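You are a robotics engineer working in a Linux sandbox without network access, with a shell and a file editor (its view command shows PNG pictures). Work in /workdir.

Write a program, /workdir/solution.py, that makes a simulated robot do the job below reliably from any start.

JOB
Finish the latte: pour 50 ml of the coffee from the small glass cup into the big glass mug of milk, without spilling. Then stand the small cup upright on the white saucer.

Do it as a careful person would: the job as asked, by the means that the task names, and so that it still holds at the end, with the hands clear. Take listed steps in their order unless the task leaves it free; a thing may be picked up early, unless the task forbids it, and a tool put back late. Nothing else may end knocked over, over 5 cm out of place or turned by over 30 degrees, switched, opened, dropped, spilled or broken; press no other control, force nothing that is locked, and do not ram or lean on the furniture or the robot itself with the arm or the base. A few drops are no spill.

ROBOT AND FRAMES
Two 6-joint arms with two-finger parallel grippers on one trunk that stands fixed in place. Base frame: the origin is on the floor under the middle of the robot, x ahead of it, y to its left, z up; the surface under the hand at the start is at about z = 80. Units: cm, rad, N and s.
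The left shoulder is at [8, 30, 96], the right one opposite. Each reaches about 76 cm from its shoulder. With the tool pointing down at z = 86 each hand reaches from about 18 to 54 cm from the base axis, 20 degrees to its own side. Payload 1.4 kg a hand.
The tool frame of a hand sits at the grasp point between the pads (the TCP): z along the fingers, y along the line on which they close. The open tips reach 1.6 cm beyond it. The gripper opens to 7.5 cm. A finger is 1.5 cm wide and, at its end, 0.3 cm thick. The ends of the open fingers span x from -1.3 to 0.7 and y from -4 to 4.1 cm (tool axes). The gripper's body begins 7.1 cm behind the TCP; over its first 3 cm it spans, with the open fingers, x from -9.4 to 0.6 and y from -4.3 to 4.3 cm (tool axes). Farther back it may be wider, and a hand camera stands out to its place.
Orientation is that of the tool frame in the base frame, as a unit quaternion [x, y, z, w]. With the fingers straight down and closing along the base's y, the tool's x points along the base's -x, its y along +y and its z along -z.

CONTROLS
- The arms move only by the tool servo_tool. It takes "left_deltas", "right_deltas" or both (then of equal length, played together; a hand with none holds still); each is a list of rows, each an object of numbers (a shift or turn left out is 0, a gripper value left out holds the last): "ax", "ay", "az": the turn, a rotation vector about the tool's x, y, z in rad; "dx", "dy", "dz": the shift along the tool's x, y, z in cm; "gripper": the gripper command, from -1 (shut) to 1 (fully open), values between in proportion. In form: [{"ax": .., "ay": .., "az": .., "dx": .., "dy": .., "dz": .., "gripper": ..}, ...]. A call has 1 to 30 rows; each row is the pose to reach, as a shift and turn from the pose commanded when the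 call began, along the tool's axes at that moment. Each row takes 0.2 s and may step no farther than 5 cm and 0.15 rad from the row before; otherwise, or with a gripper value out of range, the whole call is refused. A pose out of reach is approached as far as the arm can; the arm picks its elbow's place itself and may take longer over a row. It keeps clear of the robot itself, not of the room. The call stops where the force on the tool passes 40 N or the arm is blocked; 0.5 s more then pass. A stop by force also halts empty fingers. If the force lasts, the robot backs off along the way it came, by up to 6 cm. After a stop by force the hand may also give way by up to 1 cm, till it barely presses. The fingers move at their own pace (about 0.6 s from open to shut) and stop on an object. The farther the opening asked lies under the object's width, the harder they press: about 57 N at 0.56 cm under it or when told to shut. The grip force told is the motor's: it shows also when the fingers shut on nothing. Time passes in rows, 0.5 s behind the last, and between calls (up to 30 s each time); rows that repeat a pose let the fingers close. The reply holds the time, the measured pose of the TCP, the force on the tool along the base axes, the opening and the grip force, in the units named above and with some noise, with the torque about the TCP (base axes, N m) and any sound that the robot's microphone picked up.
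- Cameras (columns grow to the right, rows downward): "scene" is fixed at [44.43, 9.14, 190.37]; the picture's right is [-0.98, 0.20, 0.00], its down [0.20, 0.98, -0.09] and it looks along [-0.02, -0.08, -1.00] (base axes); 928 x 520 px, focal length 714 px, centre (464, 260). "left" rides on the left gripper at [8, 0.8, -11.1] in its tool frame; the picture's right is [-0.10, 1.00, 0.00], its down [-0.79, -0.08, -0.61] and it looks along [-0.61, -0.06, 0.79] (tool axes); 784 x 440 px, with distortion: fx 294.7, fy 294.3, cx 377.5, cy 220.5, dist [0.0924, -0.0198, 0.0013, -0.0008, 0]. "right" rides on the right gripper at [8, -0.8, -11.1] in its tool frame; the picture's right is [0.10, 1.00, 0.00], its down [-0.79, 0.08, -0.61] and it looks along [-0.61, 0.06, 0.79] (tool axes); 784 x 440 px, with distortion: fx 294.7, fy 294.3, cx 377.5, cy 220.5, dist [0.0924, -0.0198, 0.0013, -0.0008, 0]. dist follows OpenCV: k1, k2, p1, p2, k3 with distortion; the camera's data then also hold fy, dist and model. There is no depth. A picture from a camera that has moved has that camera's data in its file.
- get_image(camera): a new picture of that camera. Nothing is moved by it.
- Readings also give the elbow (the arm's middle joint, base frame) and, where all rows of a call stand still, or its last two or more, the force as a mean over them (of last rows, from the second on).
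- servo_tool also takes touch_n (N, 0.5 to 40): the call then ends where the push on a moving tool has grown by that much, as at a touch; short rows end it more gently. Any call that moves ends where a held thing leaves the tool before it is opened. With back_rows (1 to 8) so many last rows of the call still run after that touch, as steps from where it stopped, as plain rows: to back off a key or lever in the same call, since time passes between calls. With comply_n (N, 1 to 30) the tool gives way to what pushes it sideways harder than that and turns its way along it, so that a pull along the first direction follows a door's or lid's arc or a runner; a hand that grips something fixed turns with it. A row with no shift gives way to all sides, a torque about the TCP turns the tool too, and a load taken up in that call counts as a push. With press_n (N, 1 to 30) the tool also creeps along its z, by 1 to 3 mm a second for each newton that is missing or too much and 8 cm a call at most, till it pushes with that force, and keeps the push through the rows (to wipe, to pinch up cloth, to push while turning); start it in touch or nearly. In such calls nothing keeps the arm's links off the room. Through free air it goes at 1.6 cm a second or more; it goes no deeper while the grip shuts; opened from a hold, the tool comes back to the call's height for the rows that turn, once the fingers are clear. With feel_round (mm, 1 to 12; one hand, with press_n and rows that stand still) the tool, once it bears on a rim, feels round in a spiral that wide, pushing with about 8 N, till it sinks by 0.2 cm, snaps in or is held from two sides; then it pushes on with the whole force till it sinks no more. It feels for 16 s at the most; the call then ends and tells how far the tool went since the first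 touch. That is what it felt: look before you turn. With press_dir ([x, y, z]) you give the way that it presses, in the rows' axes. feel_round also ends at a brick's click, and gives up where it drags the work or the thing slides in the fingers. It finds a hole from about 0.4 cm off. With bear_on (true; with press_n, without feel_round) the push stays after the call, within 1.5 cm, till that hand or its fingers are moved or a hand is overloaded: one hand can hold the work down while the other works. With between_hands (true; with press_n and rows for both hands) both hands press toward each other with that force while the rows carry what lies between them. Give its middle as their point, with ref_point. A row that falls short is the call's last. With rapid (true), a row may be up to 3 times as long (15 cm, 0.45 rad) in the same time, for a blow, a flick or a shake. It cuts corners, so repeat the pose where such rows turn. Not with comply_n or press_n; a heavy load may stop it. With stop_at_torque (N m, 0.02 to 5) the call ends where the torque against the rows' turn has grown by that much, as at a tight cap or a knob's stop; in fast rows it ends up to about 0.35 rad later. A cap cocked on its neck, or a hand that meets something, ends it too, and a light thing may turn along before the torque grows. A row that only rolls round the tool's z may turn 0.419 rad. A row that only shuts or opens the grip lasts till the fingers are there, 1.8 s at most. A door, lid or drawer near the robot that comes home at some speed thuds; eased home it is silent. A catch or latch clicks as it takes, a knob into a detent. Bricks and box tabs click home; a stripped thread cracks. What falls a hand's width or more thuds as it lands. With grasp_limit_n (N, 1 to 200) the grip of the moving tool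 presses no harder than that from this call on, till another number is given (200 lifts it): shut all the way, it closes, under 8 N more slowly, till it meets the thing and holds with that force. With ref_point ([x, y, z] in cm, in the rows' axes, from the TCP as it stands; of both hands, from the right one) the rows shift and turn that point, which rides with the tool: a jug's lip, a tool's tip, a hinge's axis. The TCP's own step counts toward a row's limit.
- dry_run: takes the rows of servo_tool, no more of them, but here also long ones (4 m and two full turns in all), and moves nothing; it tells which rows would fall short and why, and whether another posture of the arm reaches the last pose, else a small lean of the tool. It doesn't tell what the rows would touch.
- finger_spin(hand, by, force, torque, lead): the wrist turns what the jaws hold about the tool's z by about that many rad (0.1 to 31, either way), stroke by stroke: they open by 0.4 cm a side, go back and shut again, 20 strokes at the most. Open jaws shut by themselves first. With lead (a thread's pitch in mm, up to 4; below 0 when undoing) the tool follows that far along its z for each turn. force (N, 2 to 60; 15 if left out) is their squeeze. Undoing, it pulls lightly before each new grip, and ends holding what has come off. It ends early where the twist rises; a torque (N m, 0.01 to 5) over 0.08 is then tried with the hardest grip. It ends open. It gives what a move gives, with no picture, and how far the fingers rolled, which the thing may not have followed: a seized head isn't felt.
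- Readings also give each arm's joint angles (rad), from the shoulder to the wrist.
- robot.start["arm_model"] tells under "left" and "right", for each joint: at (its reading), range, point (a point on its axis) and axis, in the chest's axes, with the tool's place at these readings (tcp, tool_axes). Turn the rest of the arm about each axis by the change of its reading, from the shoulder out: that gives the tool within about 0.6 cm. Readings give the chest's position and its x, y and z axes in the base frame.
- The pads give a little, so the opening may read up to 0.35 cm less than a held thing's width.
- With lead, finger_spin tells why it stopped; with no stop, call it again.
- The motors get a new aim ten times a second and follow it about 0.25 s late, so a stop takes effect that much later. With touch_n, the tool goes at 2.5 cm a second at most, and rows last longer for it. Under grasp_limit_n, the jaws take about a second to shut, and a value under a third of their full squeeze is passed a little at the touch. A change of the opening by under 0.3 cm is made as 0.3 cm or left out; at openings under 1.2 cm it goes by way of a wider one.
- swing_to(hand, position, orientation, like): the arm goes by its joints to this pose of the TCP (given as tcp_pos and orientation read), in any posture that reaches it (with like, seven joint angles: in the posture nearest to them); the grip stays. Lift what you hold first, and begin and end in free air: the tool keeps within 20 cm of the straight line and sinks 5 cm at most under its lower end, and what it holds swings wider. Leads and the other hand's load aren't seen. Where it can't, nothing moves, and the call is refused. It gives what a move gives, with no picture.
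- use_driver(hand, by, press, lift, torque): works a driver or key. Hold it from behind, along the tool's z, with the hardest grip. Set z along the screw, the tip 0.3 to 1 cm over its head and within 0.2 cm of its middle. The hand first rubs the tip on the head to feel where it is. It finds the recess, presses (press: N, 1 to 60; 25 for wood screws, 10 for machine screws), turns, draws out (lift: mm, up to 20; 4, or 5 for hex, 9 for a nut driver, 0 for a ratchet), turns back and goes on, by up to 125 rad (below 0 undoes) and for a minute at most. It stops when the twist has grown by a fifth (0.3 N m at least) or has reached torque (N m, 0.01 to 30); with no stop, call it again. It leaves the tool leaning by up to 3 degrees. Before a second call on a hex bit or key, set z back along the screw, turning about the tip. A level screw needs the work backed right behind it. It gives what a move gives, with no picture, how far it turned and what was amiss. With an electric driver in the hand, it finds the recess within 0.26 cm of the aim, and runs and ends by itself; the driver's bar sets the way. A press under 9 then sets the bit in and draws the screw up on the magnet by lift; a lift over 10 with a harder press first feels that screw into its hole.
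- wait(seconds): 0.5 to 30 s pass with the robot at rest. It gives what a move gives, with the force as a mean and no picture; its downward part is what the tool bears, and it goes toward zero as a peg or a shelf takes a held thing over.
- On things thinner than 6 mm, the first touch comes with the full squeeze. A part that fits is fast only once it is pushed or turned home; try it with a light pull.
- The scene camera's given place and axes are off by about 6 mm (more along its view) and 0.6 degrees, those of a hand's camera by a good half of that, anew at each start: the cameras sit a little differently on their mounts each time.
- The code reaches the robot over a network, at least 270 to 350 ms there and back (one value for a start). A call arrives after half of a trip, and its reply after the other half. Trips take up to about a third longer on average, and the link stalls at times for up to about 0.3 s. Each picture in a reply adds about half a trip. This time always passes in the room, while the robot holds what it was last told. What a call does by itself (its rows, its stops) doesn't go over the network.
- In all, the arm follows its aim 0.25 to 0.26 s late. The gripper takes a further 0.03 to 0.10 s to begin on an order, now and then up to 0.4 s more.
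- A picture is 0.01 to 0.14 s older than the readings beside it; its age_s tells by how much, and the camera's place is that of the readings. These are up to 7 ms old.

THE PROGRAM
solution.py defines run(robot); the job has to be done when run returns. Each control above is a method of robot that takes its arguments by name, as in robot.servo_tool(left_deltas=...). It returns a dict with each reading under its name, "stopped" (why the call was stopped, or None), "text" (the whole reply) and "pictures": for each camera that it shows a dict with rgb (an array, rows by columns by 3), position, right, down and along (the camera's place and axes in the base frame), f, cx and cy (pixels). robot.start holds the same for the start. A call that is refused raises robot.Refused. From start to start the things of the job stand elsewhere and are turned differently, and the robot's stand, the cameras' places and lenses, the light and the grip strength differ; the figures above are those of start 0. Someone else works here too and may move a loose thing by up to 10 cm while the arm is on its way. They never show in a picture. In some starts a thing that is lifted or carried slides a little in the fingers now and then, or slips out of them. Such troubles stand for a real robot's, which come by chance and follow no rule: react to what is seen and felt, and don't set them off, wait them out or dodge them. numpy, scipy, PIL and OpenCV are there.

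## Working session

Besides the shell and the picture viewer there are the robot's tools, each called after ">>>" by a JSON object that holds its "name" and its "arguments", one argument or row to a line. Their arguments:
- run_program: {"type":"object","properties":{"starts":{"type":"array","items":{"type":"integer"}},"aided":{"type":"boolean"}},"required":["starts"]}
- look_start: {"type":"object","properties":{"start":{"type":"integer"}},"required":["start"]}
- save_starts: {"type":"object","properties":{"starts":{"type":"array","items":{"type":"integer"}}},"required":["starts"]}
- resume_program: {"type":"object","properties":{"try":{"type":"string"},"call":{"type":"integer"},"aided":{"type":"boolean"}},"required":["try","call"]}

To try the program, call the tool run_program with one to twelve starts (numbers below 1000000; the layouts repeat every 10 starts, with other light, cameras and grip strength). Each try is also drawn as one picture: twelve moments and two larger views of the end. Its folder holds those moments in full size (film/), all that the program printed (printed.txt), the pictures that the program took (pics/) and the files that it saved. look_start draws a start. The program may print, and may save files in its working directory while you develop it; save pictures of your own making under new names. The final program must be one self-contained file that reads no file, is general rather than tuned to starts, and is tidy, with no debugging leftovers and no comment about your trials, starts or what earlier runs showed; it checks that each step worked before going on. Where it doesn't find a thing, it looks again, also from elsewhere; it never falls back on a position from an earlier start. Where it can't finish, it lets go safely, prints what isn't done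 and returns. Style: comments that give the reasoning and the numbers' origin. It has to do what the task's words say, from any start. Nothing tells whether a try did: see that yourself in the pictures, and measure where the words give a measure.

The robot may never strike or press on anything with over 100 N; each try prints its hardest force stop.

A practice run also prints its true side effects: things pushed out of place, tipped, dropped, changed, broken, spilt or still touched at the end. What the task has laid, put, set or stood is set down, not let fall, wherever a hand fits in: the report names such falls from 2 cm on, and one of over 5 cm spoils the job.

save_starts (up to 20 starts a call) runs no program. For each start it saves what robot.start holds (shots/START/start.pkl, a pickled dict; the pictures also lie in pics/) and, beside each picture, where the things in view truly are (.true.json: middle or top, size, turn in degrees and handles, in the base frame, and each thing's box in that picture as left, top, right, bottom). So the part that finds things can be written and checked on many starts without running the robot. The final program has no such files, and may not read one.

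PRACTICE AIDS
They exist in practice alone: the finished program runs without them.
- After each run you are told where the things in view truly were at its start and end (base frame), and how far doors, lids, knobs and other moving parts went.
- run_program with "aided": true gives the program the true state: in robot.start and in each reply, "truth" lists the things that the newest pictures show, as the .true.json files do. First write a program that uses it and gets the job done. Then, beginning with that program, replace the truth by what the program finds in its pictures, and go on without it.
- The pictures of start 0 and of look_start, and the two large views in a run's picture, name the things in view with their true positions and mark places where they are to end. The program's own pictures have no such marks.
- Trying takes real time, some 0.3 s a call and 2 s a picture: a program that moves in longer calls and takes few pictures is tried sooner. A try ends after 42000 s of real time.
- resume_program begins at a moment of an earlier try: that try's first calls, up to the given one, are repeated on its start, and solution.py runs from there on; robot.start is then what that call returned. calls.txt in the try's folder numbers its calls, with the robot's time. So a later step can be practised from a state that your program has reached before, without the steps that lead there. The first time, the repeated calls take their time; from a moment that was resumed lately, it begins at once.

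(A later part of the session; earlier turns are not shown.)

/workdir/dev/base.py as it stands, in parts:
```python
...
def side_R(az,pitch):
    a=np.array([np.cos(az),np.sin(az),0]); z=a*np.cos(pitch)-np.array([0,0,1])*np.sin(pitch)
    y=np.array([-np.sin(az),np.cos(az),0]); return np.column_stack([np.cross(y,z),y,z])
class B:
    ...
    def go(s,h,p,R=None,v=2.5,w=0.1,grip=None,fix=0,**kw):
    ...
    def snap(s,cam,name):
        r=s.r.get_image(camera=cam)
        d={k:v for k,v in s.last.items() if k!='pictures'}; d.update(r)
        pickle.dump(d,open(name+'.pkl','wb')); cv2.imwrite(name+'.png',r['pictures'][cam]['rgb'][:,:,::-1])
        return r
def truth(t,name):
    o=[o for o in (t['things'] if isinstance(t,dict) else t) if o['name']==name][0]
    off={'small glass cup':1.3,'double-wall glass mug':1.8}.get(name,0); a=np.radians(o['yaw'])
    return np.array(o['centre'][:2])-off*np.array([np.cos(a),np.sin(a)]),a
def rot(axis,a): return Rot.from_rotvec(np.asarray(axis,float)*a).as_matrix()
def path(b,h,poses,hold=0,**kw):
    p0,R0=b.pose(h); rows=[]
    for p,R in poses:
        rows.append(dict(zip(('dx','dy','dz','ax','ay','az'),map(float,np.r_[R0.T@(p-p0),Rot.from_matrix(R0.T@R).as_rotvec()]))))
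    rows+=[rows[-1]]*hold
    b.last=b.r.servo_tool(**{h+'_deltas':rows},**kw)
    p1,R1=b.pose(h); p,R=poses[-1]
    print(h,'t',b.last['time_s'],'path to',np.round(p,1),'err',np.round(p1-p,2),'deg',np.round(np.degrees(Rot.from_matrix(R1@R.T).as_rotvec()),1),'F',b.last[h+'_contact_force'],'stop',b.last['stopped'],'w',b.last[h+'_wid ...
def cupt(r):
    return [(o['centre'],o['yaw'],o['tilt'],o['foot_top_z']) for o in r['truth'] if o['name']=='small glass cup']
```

View /workdir/dev/c.png

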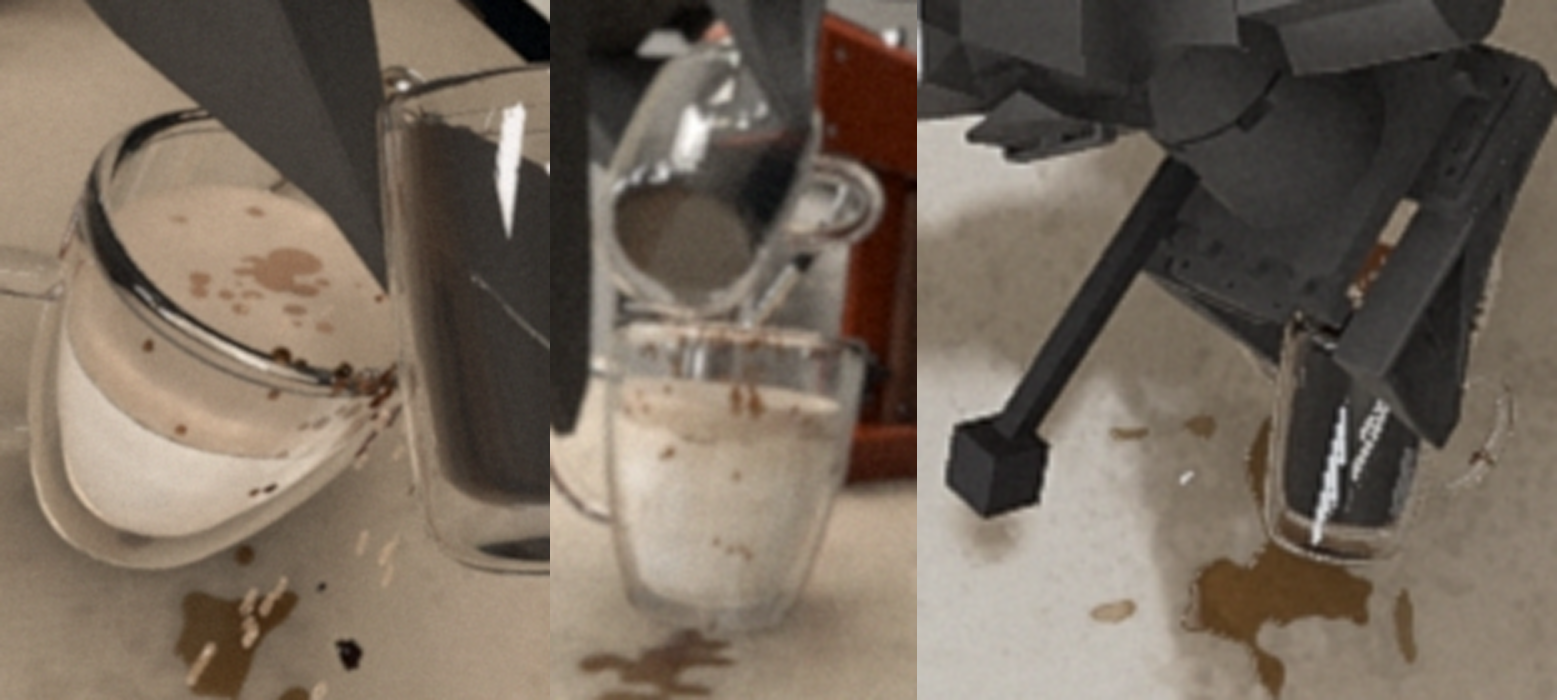

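```bash
cd /workdir
cat >> dev/base.py <<'E'
Z=np.array([0,0,1.])
def aided_grab(b,h,az,P):
    T=b.r.start['truth']; c,ha=truth(T,'small glass cup')
    a=np.array([np.cos(az),np.sin(az),0]); R=side_R(az,P)
    p,_=b.pose(h); b.go(h,p+[0,0,9])
    b.go(h,np.r_[c,96]-12*a,R)
    b.go(h,np.r_[c,85.2]-7*a,R,fix=1); b.snap(h,'pre')
    b.go(h,np.r_[c,84.9]-0.3*a+0.5*R[:,1],R,fix=1); b.snap(h,'at')
    b.last=b.r.servo_tool(**{h+'_deltas':[{'gripper':-1}]},grasp_limit_n=40)
    r=b.snap(h,'shut'); p,R=b.pose(h)
    c,ha=truth(r['truth'],'small glass cup'); hd=R.T@np.array([np.cos(ha),np.sin(ha),0]); up=R.T@Z
    b.go(h,p+[0,0,4],v=1); b.go(h,p+[0,0,13],R,v=1.5); b.snap(h,'up13')
    return hd,up
E
cat > solution.py <<'E'
import sys,os; sys.path.insert(0,'/workdir/dev')
from base import *
def run(robot):
    b=B(robot); h='left'; P=np.radians(32)
    hd,up=aided_grab(b,h,np.radians(-75),P)
    sg=1; az=np.radians(-45); R0=side_R(az,P); Bz=az+sg*np.radians(45); u=np.array([np.cos(Bz),np.sin(Bz),0]); ax=np.cross(Z,u)
    a=np.array([np.cos(az),np.sin(az),0]); off=np.zeros(3)
    def lip(th): return np.array([46,14,np.interp(th,[0,40],[97,93])])
    def pose(th):
        Rt=rot(ax,np.radians(th))
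        return lip(th)+off-Rt@(2.8*u+[0,0,2.7]+0.3*a),Rt@R0
    b.go(h,*pose(0),v=1.5,w=0.06,fix=1); r=b.snap(h,'t0')
    b.go('right',b.pose('right')[0]+[0,0,8]); b.go('right',np.array([45,3,93.]),side_R(np.radians(88),np.radians(18)),fix=1)
    path(b,h,[pose(t) for t in np.linspace(0,36,16)[1:]]); th0=36
    for k,(th,n) in enumerate(((44,5),(47,2),(62,2))):
        path(b,h,[pose(t) for t in np.linspace(th0,th,n+1)[1:]],hold=0); th0=th
        for j in range(4): r=b.snap('right',f'r{k}{j}')
        print(cupt(r))
    path(b,h,[pose(t) for t in np.linspace(th0,0,21)[1:]],hold=3)
    b.last=robot.wait(seconds=1); b.snap(h,'back2')
E
```

```text
(no output)
```

>>> {"name": "run_program", "arguments": {
  "starts": [0],
  "aided": true
}}

```text
start 0: the program ran to its end; ended at 63 s after 38 calls; force stops 0; side effects: spilled 21 ml or g; espresso glass is still touched; something was spilt; picture: runs/005_start0/film.png
truly, at the start (base frame, cm): small glass cup middle [45.3, 0.2, 83.8], turned -109.0 degrees; double-wall glass mug middle [58.7, 19.1, 85.2], turned 153.0 degrees; saucer middle [59.1, -19.7, 81.0], turned 74.0 degrees; used vanilla coffee capsule middle [61.7, 38.7, 81.4], turned -86.0 degrees; folding cup shelf middle [60.1, 52.9, 94.5], turned to 92.0 degrees (shut 0.0, open 92.0); steam wand middle [67.1, 45.8, 94.0], turned to 0.0 degrees (shut 0.0, open 72.0); dark coffee capsule middle [78.3, -32.1, 81.8], turned -38.0 degrees; decaf coffee capsule middle [77.4, -41.6, 81.8], turned 55.0 degrees; milk thermometer middle [77.9, 29.0, 81.2], turned 103.0 degrees; dark coffee capsule middle [82.8, -32.5, 81.8], turned 62.0 degrees; mild coffee capsule middle [82.7, -36.9, 81.8], turned 104.0 degrees; wooden capsule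 tray middle [82.5, -39.5, 80.9], turned -93.0 degrees; decaf coffee capsule middle [82.3, -41.8, 81.8], turned -180.0 degrees; steam espresso machine middle [76.4, 56.8, 95.6], turned -55.0 degrees
truly, at the end (base frame, cm): small glass cup middle [42.4, 13.0, 92.7], turned -70.0 degrees; double-wall glass mug middle [58.7, 19.1, 85.2], turned 153.0 degrees; saucer middle [59.1, -19.7, 81.0], turned 74.0 degrees; used vanilla coffee capsule middle [61.7, 38.7, 81.4], turned -86.0 degrees; steam machine brew button middle [63.8, 44.7, 103.1], slid to -0.0 (shut 0.0, open 0.2); milk spout middle [83.2, -6.8, 97.9], turned to 0.0 degrees (shut 0.0, open 75.0); steam wand middle [67.1, 45.8, 94.0], turned to 0.0 degrees (shut 0.0, open 72.0); steam machine drip tray middle [64.2, 48.3, 82.8], turned -55.0 degrees; clear milk container middle [85.1, -12.1, 92.4], turned -98.0 degrees; froth dial middle [84.2, -11.4, 102.9], turned to 60.0 degrees (shut -60.0, open 60.0); folding cup shelf middle [60.1, 52.9, 94.5], turned to 92.0 degrees (shut 0.0, open 92.0); frother button middle [87.3, 11.2, 86.6], slid to -0.0 (shut 0.0, open 0.2); milk container lid middle [85.1, -12.1, 95.1], turned -98.0 degrees; black drip tray middle [86.6, -3.8, 81.5], turned -98.0 degrees; milk thermometer middle [77.9, 29.0, 81.2], turned 103.0 degrees
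truly, parts that move: folding cup shelf turns from 0 (shut) to 92 (open) degrees: 92 at the start, 92 to 92 on the way, 92 at the end; steam wand turns from 0 (shut) to 72 (open) degrees: 0 at the start, 0 to 0 on the way, 0 at the end; milk spout turns from 0 (shut) to 75 (open) degrees: 0 at the start, 0 to 0 on the way, 0 at the end; frother button slides from 0 (shut) to 2 (open) mm: -0 at the start, -0 to -0 on the way, -0 at the end; froth dial turns from -60 (shut) to 60 (open) degrees: 60 at the start, 60 to 60 on the way, 60 at the end; steam machine brew button slides from 0 (shut) to 2 (open) mm: -0 at the start, -0 to -0 on the way, -0 at the end
left t 2.0 to [39.6 30.2 97.8] err [-0.07  0.   -0.54] deg [-0.   0.8 -0. ] F [-2.5, -0.6, -2.6] stop None []
left t 7.9 to [42.6 13.  96. ] err [0.13 0.21 0.66] deg [ 0.2 -0.8  0.3] F [-2.6, 0.2, -0.5] stop None []
left t 10.3 to [43.9  8.2 85.2] err [ 0.13 -0.16  0.47] deg [-0.6 -0.8 -0.6] F [0.0, 0.6, 1.5] stop None []
left t 11.6 to [43.9  8.2 85.2] err [ 0.02 -0.15  0.01] deg [-0.  -0.1 -0.1] F [0.5, 0.9, 0.8] stop None []
left t 13.8 to [46.1  1.8 84.9] err [-0.43  0.44 -0.44] deg [0.2 1.  0.2] F [-4.5, 3.0, 2.2] stop None []
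left t 15.1 to [46.1  1.8 84.9] err [ 0.14 -0.2   0.1 ] deg [-0.  -0.1 -0.1] F [-3.4, 2.4, 1.3] stop None []
left t 20.8 to [46.4  1.6 89. ] err [-0.58  0.34 -2.15] deg [1.4 2.6 0.3] F [0.8, -0.3, -4.0] stop None []
left t 24.1 to [46.4  1.6 98. ] err [-0.25  0.17 -0.05] deg [0.4 0.3 0.3] F [0.3, 0.0, -4.5] stop None []
left t 28.3 to [43.  14.2 94.3] err [ 0.02 -0.51  0.26] deg [-1.  -0.1 -0.7] F [-0.5, -0.4, -1.6] stop None []
left t 29.6 to [43.  14.2 94.3] err [ 0.1  -0.04  0.13] deg [-0.3 -0.1  0.3] F [4.0, -1.3, -1.3] stop None []
right t 32.0 to [ 39.8 -30.   96.4] err [-0.17  0.05 -0.54] deg [0.1 1.  0. ] F [-0.4, 0.4, -2.5] stop None []
right t 38.6 to [45.  3. 93.] err [ 0.18 -0.28  0.76] deg [-0.3 -0.6 -0.5] F [-4.4, -2.8, 1.2] stop None []
right t 40.0 to [45.  3. 93.] err [0.22 0.05 0.28] deg [ 0.4 -0.8  0.1] F [-1.6, -0.3, 1.2] stop None []
left t 44.0 path to [42.  14.2 93. ] err [0.22 0.26 0.46] deg [ 0.9 -2.1 -0.1] F [-6.4, -0.2, -2.8] stop None w 5.39
left t 45.8 path to [42.  14.2 93.2] err [ 0.13 -0.08  0.13] deg [ 0.1 -0.4  0. ] F [-6.1, 0.5, -2.5] stop None w 5.39
[([41.0, 12.8, 92.1], -73.0, 40, [86.8, 97.4])]
left t 49.5 path to [42.  14.2 93.4] err [-0.11 -0.02  0.1 ] deg [ 0.  -0.2 -0.1] F [-7.9, 0.6, -2.7] stop None w 5.39
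[([40.7, 12.8, 92.2], -73.0, 43, [86.9, 97.5])]
left t 53.1 path to [42.2 14.2 94.4] err [0.15 0.02 0.08] deg [-0.1 -0.3 -0.2] F [-11.0, 0.1, -3.6] stop None w 5.39
[([41.0, 12.9, 93.2], -76.0, 57, [88.0, 98.5])]
left t 60.8 path to [43.  14.2 94.3] err [-0.31  0.02 -0.81] deg [-0.8  3.1  0.8] F [4.0, -0.2, -0.7] stop None w 5.39
```

```bash
cd /workdir/runs/005_start0; python3 - <<'E'
import cv2,numpy as np
def f(n,x0=280,x1=500,y0=0,y1=260,s=1.7):
    im=cv2.imread(n+'.png')[y0:y1,x0:x1][::-1,::-1].copy(); im=cv2.resize(im,None,fx=s,fy=s,interpolation=cv2.INTER_CUBIC); cv2.putText(im,n,(5,20),0,.7,(0,255,255),2); return im
cv2.imwrite('/workdir/dev/c.png',np.vstack([np.hstack([f(n) for n in r.split()]) for r in ('r00 r10 r11 r13','r20 r21 r22 r23')]))
E
```

```text
(no output)
```

View /workdir/dev/c.png

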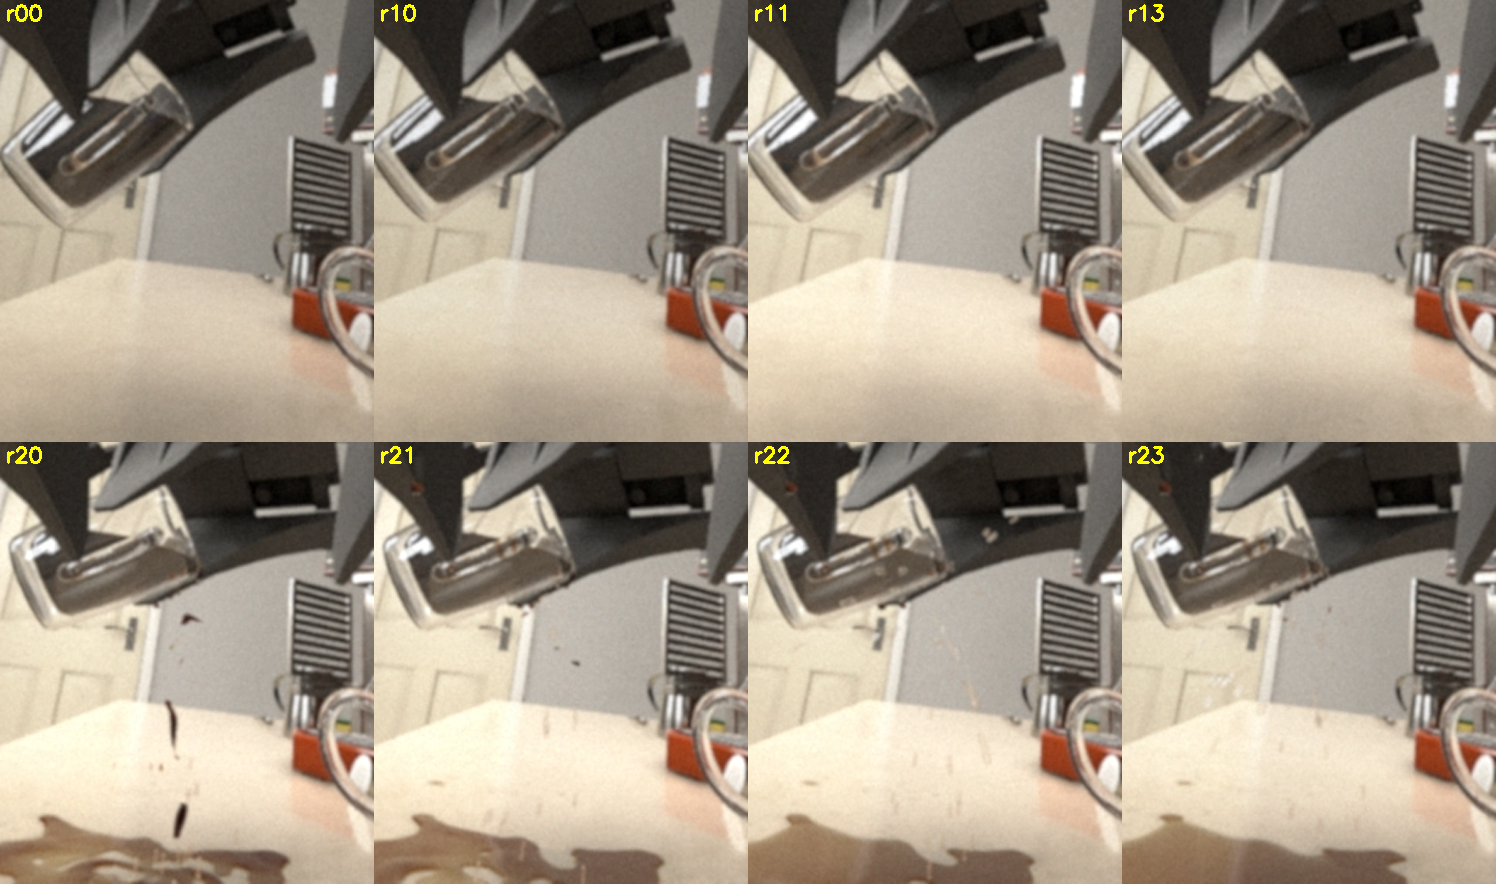

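```bash
cd /workdir
sed -n 12,22p runs/004_start0/calls.txt
cat > solution.py <<'E'
import sys,os; sys.path.insert(0,'/workdir/dev')
from base import *
def run(robot):
    b=B(robot); h='left'; P=np.radians(32)
    m,_=truth(robot.start['truth'],'double-wall glass mug')
    hd,up=aided_grab(b,h,np.radians(-75),P)
    sg=1; az=np.arctan2(m[1]-30,m[0]-6)+sg*0.6; R0=side_R(az,P); Bz=az+sg*np.radians(45); u=np.array([np.cos(Bz),np.sin(Bz),0]); ax=np.cross(Z,u)
    a=np.array([np.cos(az),np.sin(az),0]); off=np.zeros(3)
    def lip(th): return np.r_[m,np.interp(th,[0,30,45,60,75],[100,98,95.6,94,92.8])]-np.interp(th,[0,30,45,75],[4,1.5,0.3,0])*u
    def pose(th):
        Rt=rot(ax,np.radians(th))
        return lip(th)+off-Rt@(2.8*u+[0,0,2.7]+0.3*a),Rt@R0
    def truelip(r):
        R=b.pose(h)[1]; return np.array(cupt(r)[0][0])+R@(-1.3*hd+3.8*up+2.8*R0.T@u)
    b.go(h,*pose(0),v=1.5,w=0.06,fix=1); r=b.snap(h,'t0')
    th0=0
    for k,(th,n) in enumerate(((28,15),(33,4),(64,8),(30,6),(70,12),(30,6),(73,12),(0,20))):
        path(b,h,[pose(t) for t in np.linspace(th0,th,n+1)[1:]],hold=0); th0=th
        r=b.snap(h,f't{k}_{th}'); e=truelip(r)-lip(th); print(th,cupt(r),e.round(2))
        if k==0: off-=e
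    b.last=robot.wait(seconds=1); b.snap(h,'back2')
E
```

```text
12 21.0 s get_image
13 24.4 s servo_tool
14 24.8 s get_image
15 31.9 s servo_tool
16 33.1 s servo_tool
17 33.6 s get_image
18 34.2 s get_image
19 36.3 s servo_tool
20 42.0 s servo_tool
21 46.5 s servo_tool
22 46.9 s get_image
```

>>> {"name": "run_program", "arguments": {
  "starts": [0],
  "aided": true
}}

```text
start 0: the program crashed; ended at 39 s after 19 calls; force stops 0; side effects: espresso glass tipped; spilled 69 ml or g; something was spilt; picture: runs/006_start0/film.png
truly, at the start (base frame, cm): small glass cup middle [45.3, 0.2, 83.8], turned -109.0 degrees; double-wall glass mug middle [58.7, 19.1, 85.2], turned 153.0 degrees; saucer middle [59.1, -19.7, 81.0], turned 74.0 degrees; used vanilla coffee capsule middle [61.7, 38.7, 81.4], turned -86.0 degrees; folding cup shelf middle [60.1, 52.9, 94.5], turned to 92.0 degrees (shut 0.0, open 92.0); steam wand middle [67.1, 45.8, 94.0], turned to 0.0 degrees (shut 0.0, open 72.0); dark coffee capsule middle [78.3, -32.1, 81.8], turned -38.0 degrees; decaf coffee capsule middle [77.4, -41.6, 81.8], turned 55.0 degrees; milk thermometer middle [77.9, 29.0, 81.2], turned 103.0 degrees; dark coffee capsule middle [82.8, -32.5, 81.8], turned 62.0 degrees; mild coffee capsule middle [82.7, -36.9, 81.8], turned 104.0 degrees; wooden capsule tray middle [82.5, -39.5, 80.9], turned -93.0 degrees; decaf coffee capsule middle [82.3, -41.8, 81.8], turned -180.0 degrees; steam espresso machine middle [76.4, 56.8, 95.6], turned -55.0 degrees
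truly, at the end (base frame, cm): small glass cup middle [50.3, 24.2, 82.0], turned 55.0 degrees; double-wall glass mug middle [58.7, 19.1, 85.2], turned 153.0 degrees; saucer middle [59.1, -19.7, 81.0], turned 74.0 degrees; used vanilla coffee capsule middle [61.7, 38.7, 81.4], turned -86.0 degrees; frother button middle [87.3, 11.2, 86.6], slid to -0.0 (shut 0.0, open 0.2); milk spout middle [83.2, -6.8, 97.9], turned to 0.0 degrees (shut 0.0, open 75.0); steam machine brew button middle [63.8, 44.7, 103.1], slid to -0.0 (shut 0.0, open 0.2); cup size dial middle [63.2, 44.5, 106.3], turned to -50.0 degrees (shut -50.0, open 50.0); milk thermometer middle [77.9, 29.0, 81.2], turned 103.0 degrees; frother lid middle [92.2, 12.6, 98.1], turned -104.0 degrees; steam wand middle [67.1, 45.8, 94.0], turned to 0.0 degrees (shut 0.0, open 72.0); froth dial middle [84.2, -11.4, 102.9], turned to 60.0 degrees (shut -60.0, open 60.0); green milk frother middle [91.6, 10.2, 89.3], turned -104.0 degrees; milk container lid middle [85.1, -12.1, 95.1], turned -98.0 degrees; black drip tray middle [86.6, -3.8, 81.5], turned -98.0 degrees; latte machine capsule lid middle [90.3, -4.4, 104.4], turned to -0.0 degrees (shut 0.0, open 85.0)
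truly, parts that move: folding cup shelf turns from 0 (shut) to 92 (open) degrees: 92 at the start, 92 to 92 on the way, 92 at the end; steam wand turns from 0 (shut) to 72 (open) degrees: 0 at the start, 0 to 0 on the way, 0 at the end; frother button slides from 0 (shut) to 2 (open) mm: -0 at the start, -0 to -0 on the way, -0 at the end; milk spout turns from 0 (shut) to 75 (open) degrees: 0 at the start, 0 to 0 on the way, 0 at the end; froth dial turns from -60 (shut) to 60 (open) degrees: 60 at the start, 60 to 60 on the way, 60 at the end; latte machine capsule lid turns from 0 (shut) to 85 (open) degrees: -0 at the start, -0 to -0 on the way, -0 at the end; steam machine brew button slides from 0 (shut) to 2 (open) mm: -0 at the start, -0 to -0 on the way, -0 at the end; cup size dial turns from -50 (shut) to 50 (open) degrees: -50 at the start, -50 to -50 on the way, -50 at the end
left t 2.0 to [39.6 30.2 97.8] err [-0.08 -0.02 -0.65] deg [-0.   0.9 -0.1] F [-0.7, -0.5, -2.3] stop None []
left t 7.9 to [42.6 13.  96. ] err [0.23 0.27 0.95] deg [ 0.3 -1.   0.8] F [-1.3, 0.4, 0.7] stop None []
left t 10.3 to [43.9  8.2 85.2] err [-0.05 -0.15  0.15] deg [-0.4 -0.4 -0.7] F [0.3, -0.7, -0.5] stop None []
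left t 11.7 to [43.9  8.2 85.2] err [-0.06 -0.08 -0.03] deg [ 0.  -0.1 -0.4] F [-1.1, 1.1, 0.3] stop None []
left t 14.2 to [46.1  1.8 84.9] err [-0.23  0.2  -0.23] deg [-0.   0.9 -0.2] F [-3.7, 2.7, 1.4] stop None []
left t 15.5 to [46.1  1.8 84.9] err [ 0.04 -0.08 -0.09] deg [ 0.2 -0.1  0.4] F [-1.5, 1.1, 1.0] stop None []
left t 20.9 to [46.2  1.8 88.8] err [-0.56  0.28 -1.84] deg [1.3 2.3 0. ] F [1.3, 0.2, -3.2] stop None []
left t 23.9 to [46.2  1.8 97.8] err [-0.15  0.09 -0.16] deg [0.4 0.1 0.4] F [-0.4, 0.4, -4.9] stop None []
left t 31.6 to [57.4 11.9 97.3] err [-0.31 -0.71  2.51] deg [-1.7 -2.7 -6.2] F [-0.7, 0.6, -1.4] stop stopped in row 26 (left hand): the held thing left the tool; the commanded pose is now the measured one []
left t 33.2 to [57.4 11.9 97.3] err [-0.15 -0.14  0.17] deg [-0.2 -0.  -0.7] F [-9.5, 6.4, -2.6] stop None []
left t 37.7 path to [57.9 13.2 97.2] err [-0.05 -0.18 -0.06] deg [ 0.6 -0.2  0.4] F [-3.0, 0.3, -0.4] stop None w 0.0
28 [([50.3, 24.2, 82.0], 55.0, 87, [77.5, 86.6])] [ -9.02  11.67 -13.94]
Traceback (most recent call last):
  File "solution.py", line 18, in run
    path(b,h,[pose(t) for t in np.linspace(th0,th,n+1)[1:]],hold=0); th0=th
    ~~~~^^^^^^^^^^^^^^^^^^^^^^^^^^^^^^^^^^^^^^^^^^^^^^^^^^^^^^^^^^^
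  File "/workdir/dev/base.py", line 39, in path
    b.last=b.r.servo_tool(**{h+'_deltas':rows},**kw)
           ~~~~~~~~~~~~~~^^^^^^^^^^^^^^^^^^^^^^^^^^^
Refused: row 1 steps farther than a row can; nothing moved
```

>>> {"name": "save_starts", "arguments": {
  "starts": [20,21,22,23,24,25,26,27,28,29,30,31,32,33,34,35,36,37,38,39]
}}

```text
shots/20: start.pkl, pics/000_scene.true.json, pics/000_right.true.json, pics/000_left.true.json
shots/21: start.pkl, pics/000_scene.true.json, pics/000_right.true.json, pics/000_left.true.json
shots/22: start.pkl, pics/000_scene.true.json, pics/000_right.true.json, pics/000_left.true.json
shots/23: start.pkl, pics/000_scene.true.json, pics/000_right.true.json, pics/000_left.true.json
shots/24: start.pkl, pics/000_scene.true.json, pics/000_right.true.json, pics/000_left.true.json
shots/25: start.pkl, pics/000_scene.true.json, pics/000_right.true.json, pics/000_left.true.json
shots/26: start.pkl, pics/000_scene.true.json, pics/000_right.true.json, pics/000_left.true.json
shots/27: start.pkl, pics/000_scene.true.json, pics/000_right.true.json, pics/000_left.true.json
shots/28: start.pkl, pics/000_scene.true.json, pics/000_right.true.json, pics/000_left.true.json
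shots/29: start.pkl, pics/000_scene.true.json, pics/000_right.true.json, pics/000_left.true.json
shots/30: start.pkl, pics/000_scene.true.json, pics/000_right.true.json, pics/000_left.true.json
shots/31: start.pkl, pics/000_scene.true.json, pics/000_right.true.json, pics/000_left.true.json
shots/32: start.pkl, pics/000_scene.true.json, pics/000_right.true.json, pics/000_left.true.json
shots/33: start.pkl, pics/000_scene.true.json, pics/000_right.true.json, pics/000_left.true.json
shots/34: start.pkl, pics/000_scene.true.json, pics/000_right.true.json, pics/000_left.true.json
shots/35: start.pkl, pics/000_scene.true.json, pics/000_right.true.json, pics/000_left.true.json
shots/36: start.pkl, pics/000_scene.true.json, pics/000_right.true.json, pics/000_left.true.json
shots/37: start.pkl, pics/000_scene.true.json, pics/000_right.true.json, pics/000_left.true.json
shots/38: start.pkl, pics/000_scene.true.json, pics/000_right.true.json, pics/000_left.true.json
shots/39: start.pkl, pics/000_scene.true.json, pics/000_right.true.json, pics/000_left.true.json
```

>>> {"name": "save_starts", "arguments": {
  "starts": [40,41,42,43,44,45,46,47,48,49,50,51,52,53,54,55,56,57,58,59]
}}

```text
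shots/40: start.pkl, pics/000_scene.true.json, pics/000_right.true.json, pics/000_left.true.json
shots/41: start.pkl, pics/000_scene.true.json, pics/000_right.true.json, pics/000_left.true.json
shots/42: start.pkl, pics/000_scene.true.json, pics/000_right.true.json, pics/000_left.true.json
shots/43: start.pkl, pics/000_scene.true.json, pics/000_right.true.json, pics/000_left.true.json
shots/44: start.pkl, pics/000_scene.true.json, pics/000_right.true.json, pics/000_left.true.json
shots/45: start.pkl, pics/000_scene.true.json, pics/000_right.true.json, pics/000_left.true.json
shots/46: start.pkl, pics/000_scene.true.json, pics/000_right.true.json, pics/000_left.true.json
shots/47: start.pkl, pics/000_scene.true.json, pics/000_right.true.json, pics/000_left.true.json
shots/48: start.pkl, pics/000_scene.true.json, pics/000_right.true.json, pics/000_left.true.json
shots/49: start.pkl, pics/000_scene.true.json, pics/000_right.true.json, pics/000_left.true.json
shots/50: start.pkl, pics/000_scene.true.json, pics/000_right.true.json, pics/000_left.true.json
shots/51: start.pkl, pics/000_scene.true.json, pics/000_right.true.json, pics/000_left.true.json
shots/52: start.pkl, pics/000_scene.true.json, pics/000_right.true.json, pics/000_left.true.json
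shots/53: start.pkl, pics/000_scene.true.json, pics/000_right.true.json, pics/000_left.true.json
shots/54: start.pkl, pics/000_scene.true.json, pics/000_right.true.json, pics/000_left.true.json
shots/55: start.pkl, pics/000_scene.true.json, pics/000_right.true.json, pics/000_left.true.json
shots/56: start.pkl, pics/000_scene.true.json, pics/000_right.true.json, pics/000_left.true.json
shots/57: start.pkl, pics/000_scene.true.json, pics/000_right.true.json, pics/000_left.true.json
shots/58: start.pkl, pics/000_scene.true.json, pics/000_right.true.json, pics/000_left.true.json
shots/59: start.pkl, pics/000_scene.true.json, pics/000_right.true.json, pics/000_left.true.json
```

```bash
cd /workdir
cd runs/006_start0; cat calls.txt | tr '\n' ';'; python3 - <<'E'
import cv2,numpy as np,pickle
def f(r,n,x0=270,x1=530,y0=50,y1=330):
    im=cv2.imread(f'../{r}_start0/'+n+'.png')[y0:y1,x0:x1][::-1,::-1].copy(); cv2.putText(im,r+n,(5,20),0,.7,(0,255,255),2); 
    d=pickle.load(open(f'../{r}_start0/'+n+'.pkl','rb')); print(r,n,d['left_width'],d['left_grasp_force'],[(o['centre'],o['tilt']) for o in d['truth'] if 'small' in o['name']],d['left_tcp_pos'])
    return im
cv2.imwrite('/workdir/dev/c.png',np.vstack([np.hstack([f(r,n) for n in 'at shut up13 t0 back2'.split() if not(r=='006' and n=='back2')]+([np.zeros((280,260,3),np.uint8)] if r=='006' else [])) for r in ('004','005','006')]))
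E
```

```text
1 2.0 s servo_tool;2 7.9 s servo_tool;3 10.3 s servo_tool;4 11.7 s servo_tool;5 12.1 s get_image;6 14.2 s servo_tool;7 15.5 s servo_tool;8 15.8 s get_image;9 18.3 s servo_tool;10 18.6 s get_image;11 20.9 s servo_tool;12 23.9 s servo_tool;13 24.2 s get_image;14 31.6 s servo_tool;15 33.2 s servo_tool;16 33.6 s get_image;17 37.7 s servo_tool;18 38.0 s get_image;004 at 7.5 0.0 [([45.3, 0.2, 83.8], 0)] [46.23, 1.82, 84.92]
004 shut 5.53 34.2 [([45.3, 0.2, 83.8], 0)] [46.29, 1.75, 84.97]
004 up13 5.53 34.3 [([45.1, 0.3, 96.6], 1)] [46.13, 1.93, 97.81]
004 t0 5.53 34.1 [([58.1, 10.2, 96.4], 4)] [57.06, 10.77, 97.37]
004 back2 5.49 32.2 [([58.9, 11.2, 96.0], 5)] [57.79, 11.7, 96.93]
005 at 7.5 0.0 [([45.3, 0.2, 83.8], 0)] [46.27, 1.65, 85.0]
005 shut 5.53 33.9 [([45.3, 0.2, 83.8], 0)] [46.35, 1.62, 85.03]
005 up13 5.49 32.0 [([45.1, 0.4, 96.7], 1)] [46.1, 1.79, 97.98]
005 t0 5.43 33.4 [([42.8, 12.8, 93.5], 3)] [43.09, 14.17, 94.43]
005 back2 5.39 32.0 [([42.4, 13.0, 92.7], 6)] [42.67, 14.22, 93.49]
006 at 7.5 0.1 [([45.3, 0.2, 83.8], 0)] [46.17, 1.77, 84.81]
006 shut 5.52 33.9 [([45.3, 0.2, 83.8], 0)] [46.21, 1.78, 84.83]
006 up13 5.52 34.1 [([45.1, 0.3, 96.6], 0)] [46.06, 1.87, 97.67]
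006 t0 0.0 43.8 [([50.3, 24.2, 82.0], 87)] [57.24, 11.76, 97.47]
```

View /workdir/dev/c.png

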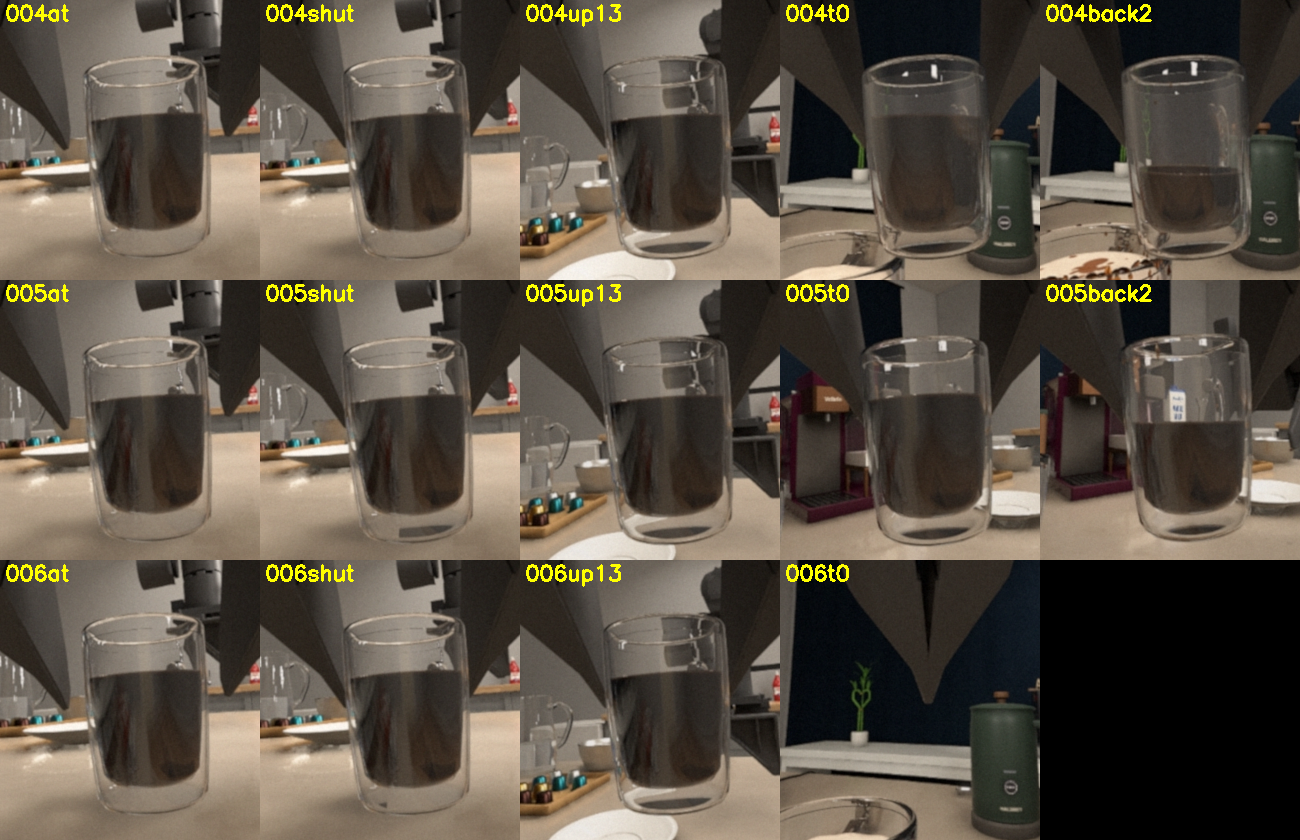

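```bash
cd /workdir; cat > solution.py <<'E'
import sys,os; sys.path.insert(0,'/workdir/dev')
from base import *
def run(robot):
    b=B(robot); h='left'; P=np.radians(32)
    b.last=robot.wait(seconds=0.5)
    p0,R0=b.pose(h); p1=np.array([57.4,11.9,97.3]); R1=side_R(np.radians(22),P)
    rv=Rot.from_matrix(R0.T@R1).as_rotvec()
    for k in range(1,9):
        t=k/8; b.go(h,p0+(p1-p0)*t,R0@Rot.from_rotvec(rv*t).as_matrix(),v=1.5,w=0.06)
        r=b.snap(h,f'k{k}'); print(b.last['left_width'],b.last['left_grasp_force'],cupt(r))
    for k in range(3):
        b.go(h,p0,R0,v=1.5,w=0.06); r=b.snap(h,f'm{k}'); print(b.last['left_width'],b.last['left_grasp_force'],cupt(r))
        b.go(h,p1,R1,v=1.5,w=0.06); r=b.snap(h,f'n{k}'); print(b.last['left_width'],b.last['left_grasp_force'],cupt(r))
E
```

```text
(no output)
```

>>> {"name": "resume_program", "arguments": {
  "try": "006_start0",
  "call": 13,
  "aided": true
}}

```text
start 0: the program ran to its end; ended at 93 s after 29 calls; force stops 0; side effects: espresso glass tipped; spilled 69 ml or g; espresso glass was dropped, not set down; something was spilt; picture: runs/009_start0/film.png
truly, at the start (base frame, cm): small glass cup middle [45.3, 0.2, 83.8], turned -109.0 degrees; double-wall glass mug middle [58.7, 19.1, 85.2], turned 153.0 degrees; saucer middle [59.1, -19.7, 81.0], turned 74.0 degrees; used vanilla coffee capsule middle [61.7, 38.7, 81.4], turned -86.0 degrees; folding cup shelf middle [60.1, 52.9, 94.5], turned to 92.0 degrees (shut 0.0, open 92.0); steam wand middle [67.1, 45.8, 94.0], turned to 0.0 degrees (shut 0.0, open 72.0); dark coffee capsule middle [78.3, -32.1, 81.8], turned -38.0 degrees; decaf coffee capsule middle [77.4, -41.6, 81.8], turned 55.0 degrees; milk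 thermometer middle [77.9, 29.0, 81.2], turned 103.0 degrees; dark coffee capsule middle [82.8, -32.5, 81.8], turned 62.0 degrees; mild coffee capsule middle [82.7, -36.9, 81.8], turned 104.0 degrees; wooden capsule tray middle [82.5, -39.5, 80.9], turned -93.0 degrees; decaf coffee capsule middle [82.3, -41.8, 81.8], turned -180.0 degrees; steam espresso machine middle [76.4, 56.8, 95.6], turned -55.0 degrees
truly, at the end (base frame, cm): small glass cup middle [51.7, 18.2, 83.2], turned 44.0 degrees; double-wall glass mug middle [58.7, 19.1, 85.2], turned 152.0 degrees; saucer middle [59.1, -19.7, 81.0], turned 74.0 degrees; milk spout middle [83.2, -6.8, 97.9], turned to 0.0 degrees (shut 0.0, open 75.0); used vanilla coffee capsule middle [61.7, 38.7, 81.4], turned -86.0 degrees; frother button middle [87.3, 11.2, 86.6], slid to -0.0 (shut 0.0, open 0.2); steam machine brew button middle [63.8, 44.7, 103.1], slid to -0.0 (shut 0.0, open 0.2); cup size dial middle [63.2, 44.5, 106.3], turned to -50.0 degrees (shut -50.0, open 50.0); milk thermometer middle [77.9, 29.0, 81.2], turned 103.0 degrees; frother lid middle [92.2, 12.6, 98.1], turned -104.0 degrees; froth dial middle [84.2, -11.4, 102.9], turned to 60.0 degrees (shut -60.0, open 60.0); steam wand middle [67.1, 45.8, 94.0], turned to 0.0 degrees (shut 0.0, open 72.0); milk container lid middle [85.1, -12.1, 95.1], turned -98.0 degrees; green milk frother middle [91.6, 10.2, 89.3], turned -104.0 degrees; clear milk container middle [85.1, -12.1, 92.4], turned -98.0 degrees; black drip tray middle [86.6, -3.8, 81.5], turned -98.0 degrees
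truly, parts that move: folding cup shelf turns from 0 (shut) to 92 (open) degrees: 92 at the start, 92 to 92 on the way, 92 at the end; steam wand turns from 0 (shut) to 72 (open) degrees: 0 at the start, 0 to 0 on the way, 0 at the end; frother button slides from 0 (shut) to 2 (open) mm: -0 at the start, -0 to -0 on the way, -0 at the end; milk spout turns from 0 (shut) to 75 (open) degrees: 0 at the start, 0 to 0 on the way, 0 at the end; froth dial turns from -60 (shut) to 60 (open) degrees: 60 at the start, 60 to 60 on the way, 60 at the end; latte machine capsule lid turns from 0 (shut) to 85 (open) degrees: -0 at the start, -0 to -0 on the way, -0 at the end; steam machine brew button slides from 0 (shut) to 2 (open) mm: -0 at the start, -0 to -0 on the way, -0 at the end; cup size dial turns from -50 (shut) to 50 (open) degrees: -50 at the start, -50 to -50 on the way, -50 at the end
left t 27.8 to [47.5  3.1 97.6] err [-0.09 -0.04  0.36] deg [-0.2  0.1 -0.6] F [7.1, -1.9, 0.1] stop None []
5.53 33.3 [([46.7, 1.4, 97.0], -97.0, 0, [93.2, 100.9])]
left t 30.4 to [48.9  4.4 97.6] err [ 0.07  0.06 -0.06] deg [ 0.3  0.1 -0.2] F [3.2, -1.2, -1.0] stop None []
5.53 33.9 [([48.6, 2.8, 96.7], -84.0, 1, [92.8, 100.5])]
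left t 33.0 to [50.3  5.6 97.6] err [-0.1   0.03 -0.01] deg [-0.3  0.1  0. ] F [6.6, -2.8, -0.8] stop None []
5.52 34.4 [([50.2, 4.0, 96.8], -72.0, 2, [92.8, 100.7])]
left t 35.8 to [51.7  6.9 97.5] err [-0.33  0.12  0.39] deg [-0.1 -0.4 -0.2] F [-2.3, 1.7, -2.8] stop None []
5.52 34.4 [([51.7, 5.5, 97.2], -61.0, 2, [93.2, 101.2])]
left t 38.6 to [53.1  8.1 97.4] err [ 0.2  -0.05  0.24] deg [ 0.  -0.4  0. ] F [-3.9, 3.5, -2.2] stop None []
5.52 34.3 [([53.9, 6.7, 97.0], -48.0, 3, [93.0, 101.1])]
left t 41.3 to [54.6  9.4 97.4] err [-0.12 -0.1   0.04] deg [-0.5  0.1 -0.4] F [-4.3, 2.5, -2.2] stop None []
5.52 34.5 [([55.2, 8.2, 96.7], -37.0, 4, [92.6, 100.9])]
left t 43.9 to [56.  10.6 97.4] err [ 0.06 -0.05  0.26] deg [ 0.1 -0.1 -0.1] F [-7.2, 4.6, -2.7] stop None []
5.52 34.1 [([57.0, 9.7, 96.9], -24.0, 4, [92.7, 101.0])]
left t 47.3 to [57.4 11.9 97.3] err [ 0.23 -0.54  1.29] deg [-1.1 -2.4 -2.2] F [1.0, -0.5, -0.3] stop stopped in row 5 (left hand): the held thing left the tool; the commanded pose is now the measured one []
0.0 43.8 [([51.7, 18.2, 83.2], 44.0, 87, [78.6, 87.8])]
left t 54.8 to [46.   1.8 97.7] err [-0.1   0.11  0.15] deg [-0.3 -0.3  0.3] F [-4.7, 1.4, -0.2] stop None []
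0.0 43.8 [([51.7, 18.2, 83.2], 44.0, 87, [78.6, 87.8])]
left t 62.2 to [57.4 11.9 97.3] err [ 0.11 -0.12  0.1 ] deg [-0.3  0.2 -1.1] F [-3.7, 3.5, -0.5] stop None []
0.0 44.0 [([51.7, 18.2, 83.2], 44.0, 87, [78.6, 87.8])]
left t 69.6 to [46.   1.8 97.7] err [ 0.1  -0.09 -0.14] deg [ 0.6 -0.2  1.1] F [-5.0, 1.5, -0.6] stop None []
0.0 44.0 [([51.7, 18.2, 83.2], 44.0, 87, [78.6, 87.8])]
left t 77.0 to [57.4 11.9 97.3] err [ 0.15 -0.18  0.02] deg [-0.5  0.  -1.1] F [-5.0, 3.3, -2.1] stop None []
0.0 44.2 [([51.7, 18.2, 83.2], 44.0, 87, [78.6, 87.8])]
left t 84.4 to [46.   1.8 97.7] err [ 0.05 -0.01 -0.15] deg [ 0.7 -0.   1.2] F [-3.9, 0.9, -0.7] stop None []
0.0 43.6 [([51.7, 18.2, 83.2], 44.0, 87, [78.6, 87.8])]
left t 91.8 to [57.4 11.9 97.3] err [ 0.08 -0.21  0.15] deg [-0.7  0.1 -0.9] F [-4.4, 4.8, -1.4] stop None []
0.0 43.4 [([51.7, 18.2, 83.2], 44.0, 87, [78.6, 87.8])]
```

```bash
cd /workdir
cat > solution.py <<'E'
import sys,os; sys.path.insert(0,'/workdir/dev')
from base import *
def run(robot):
    b=B(robot); h='left'; P=np.radians(32)
    b.last=robot.wait(seconds=0.5)
    p,R=b.pose(h); az=np.radians(-75); a=np.array([np.cos(az),np.sin(az),0])
    b.go(h,p+0.8*a-[0,0,0.3],R,fix=1)
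    b.last=b.r.servo_tool(**{h+'_deltas':[{'gripper':-1}]},grasp_limit_n=40)
    b.last=b.r.servo_tool(**{h+'_deltas':[{'gripper':-1}]*2},grasp_limit_n=200)
    r=b.snap(h,'shut'); p,R=b.pose(h); print(b.last['left_width'],b.last['left_grasp_force'],cupt(r))
    b.go(h,p+[0,0,4],v=1); b.go(h,p+[0,0,13],R,v=1.5); b.snap(h,'up13')
    p0,R0=b.pose(h); p1=np.array([57.4,11.9,97.3]); R1=side_R(np.radians(22),P)
    for k in range(2):
        b.go(h,p1,R1,v=1.5,w=0.06); r=b.snap(h,f'n{k}'); print(b.last['left_width'],b.last['left_grasp_force'],cupt(r))
        b.go(h,p0,R0,v=1.5,w=0.06); r=b.snap(h,f'm{k}'); print(b.last['left_width'],b.last['left_grasp_force'],cupt(r))
E
```

```text
(no output)
```

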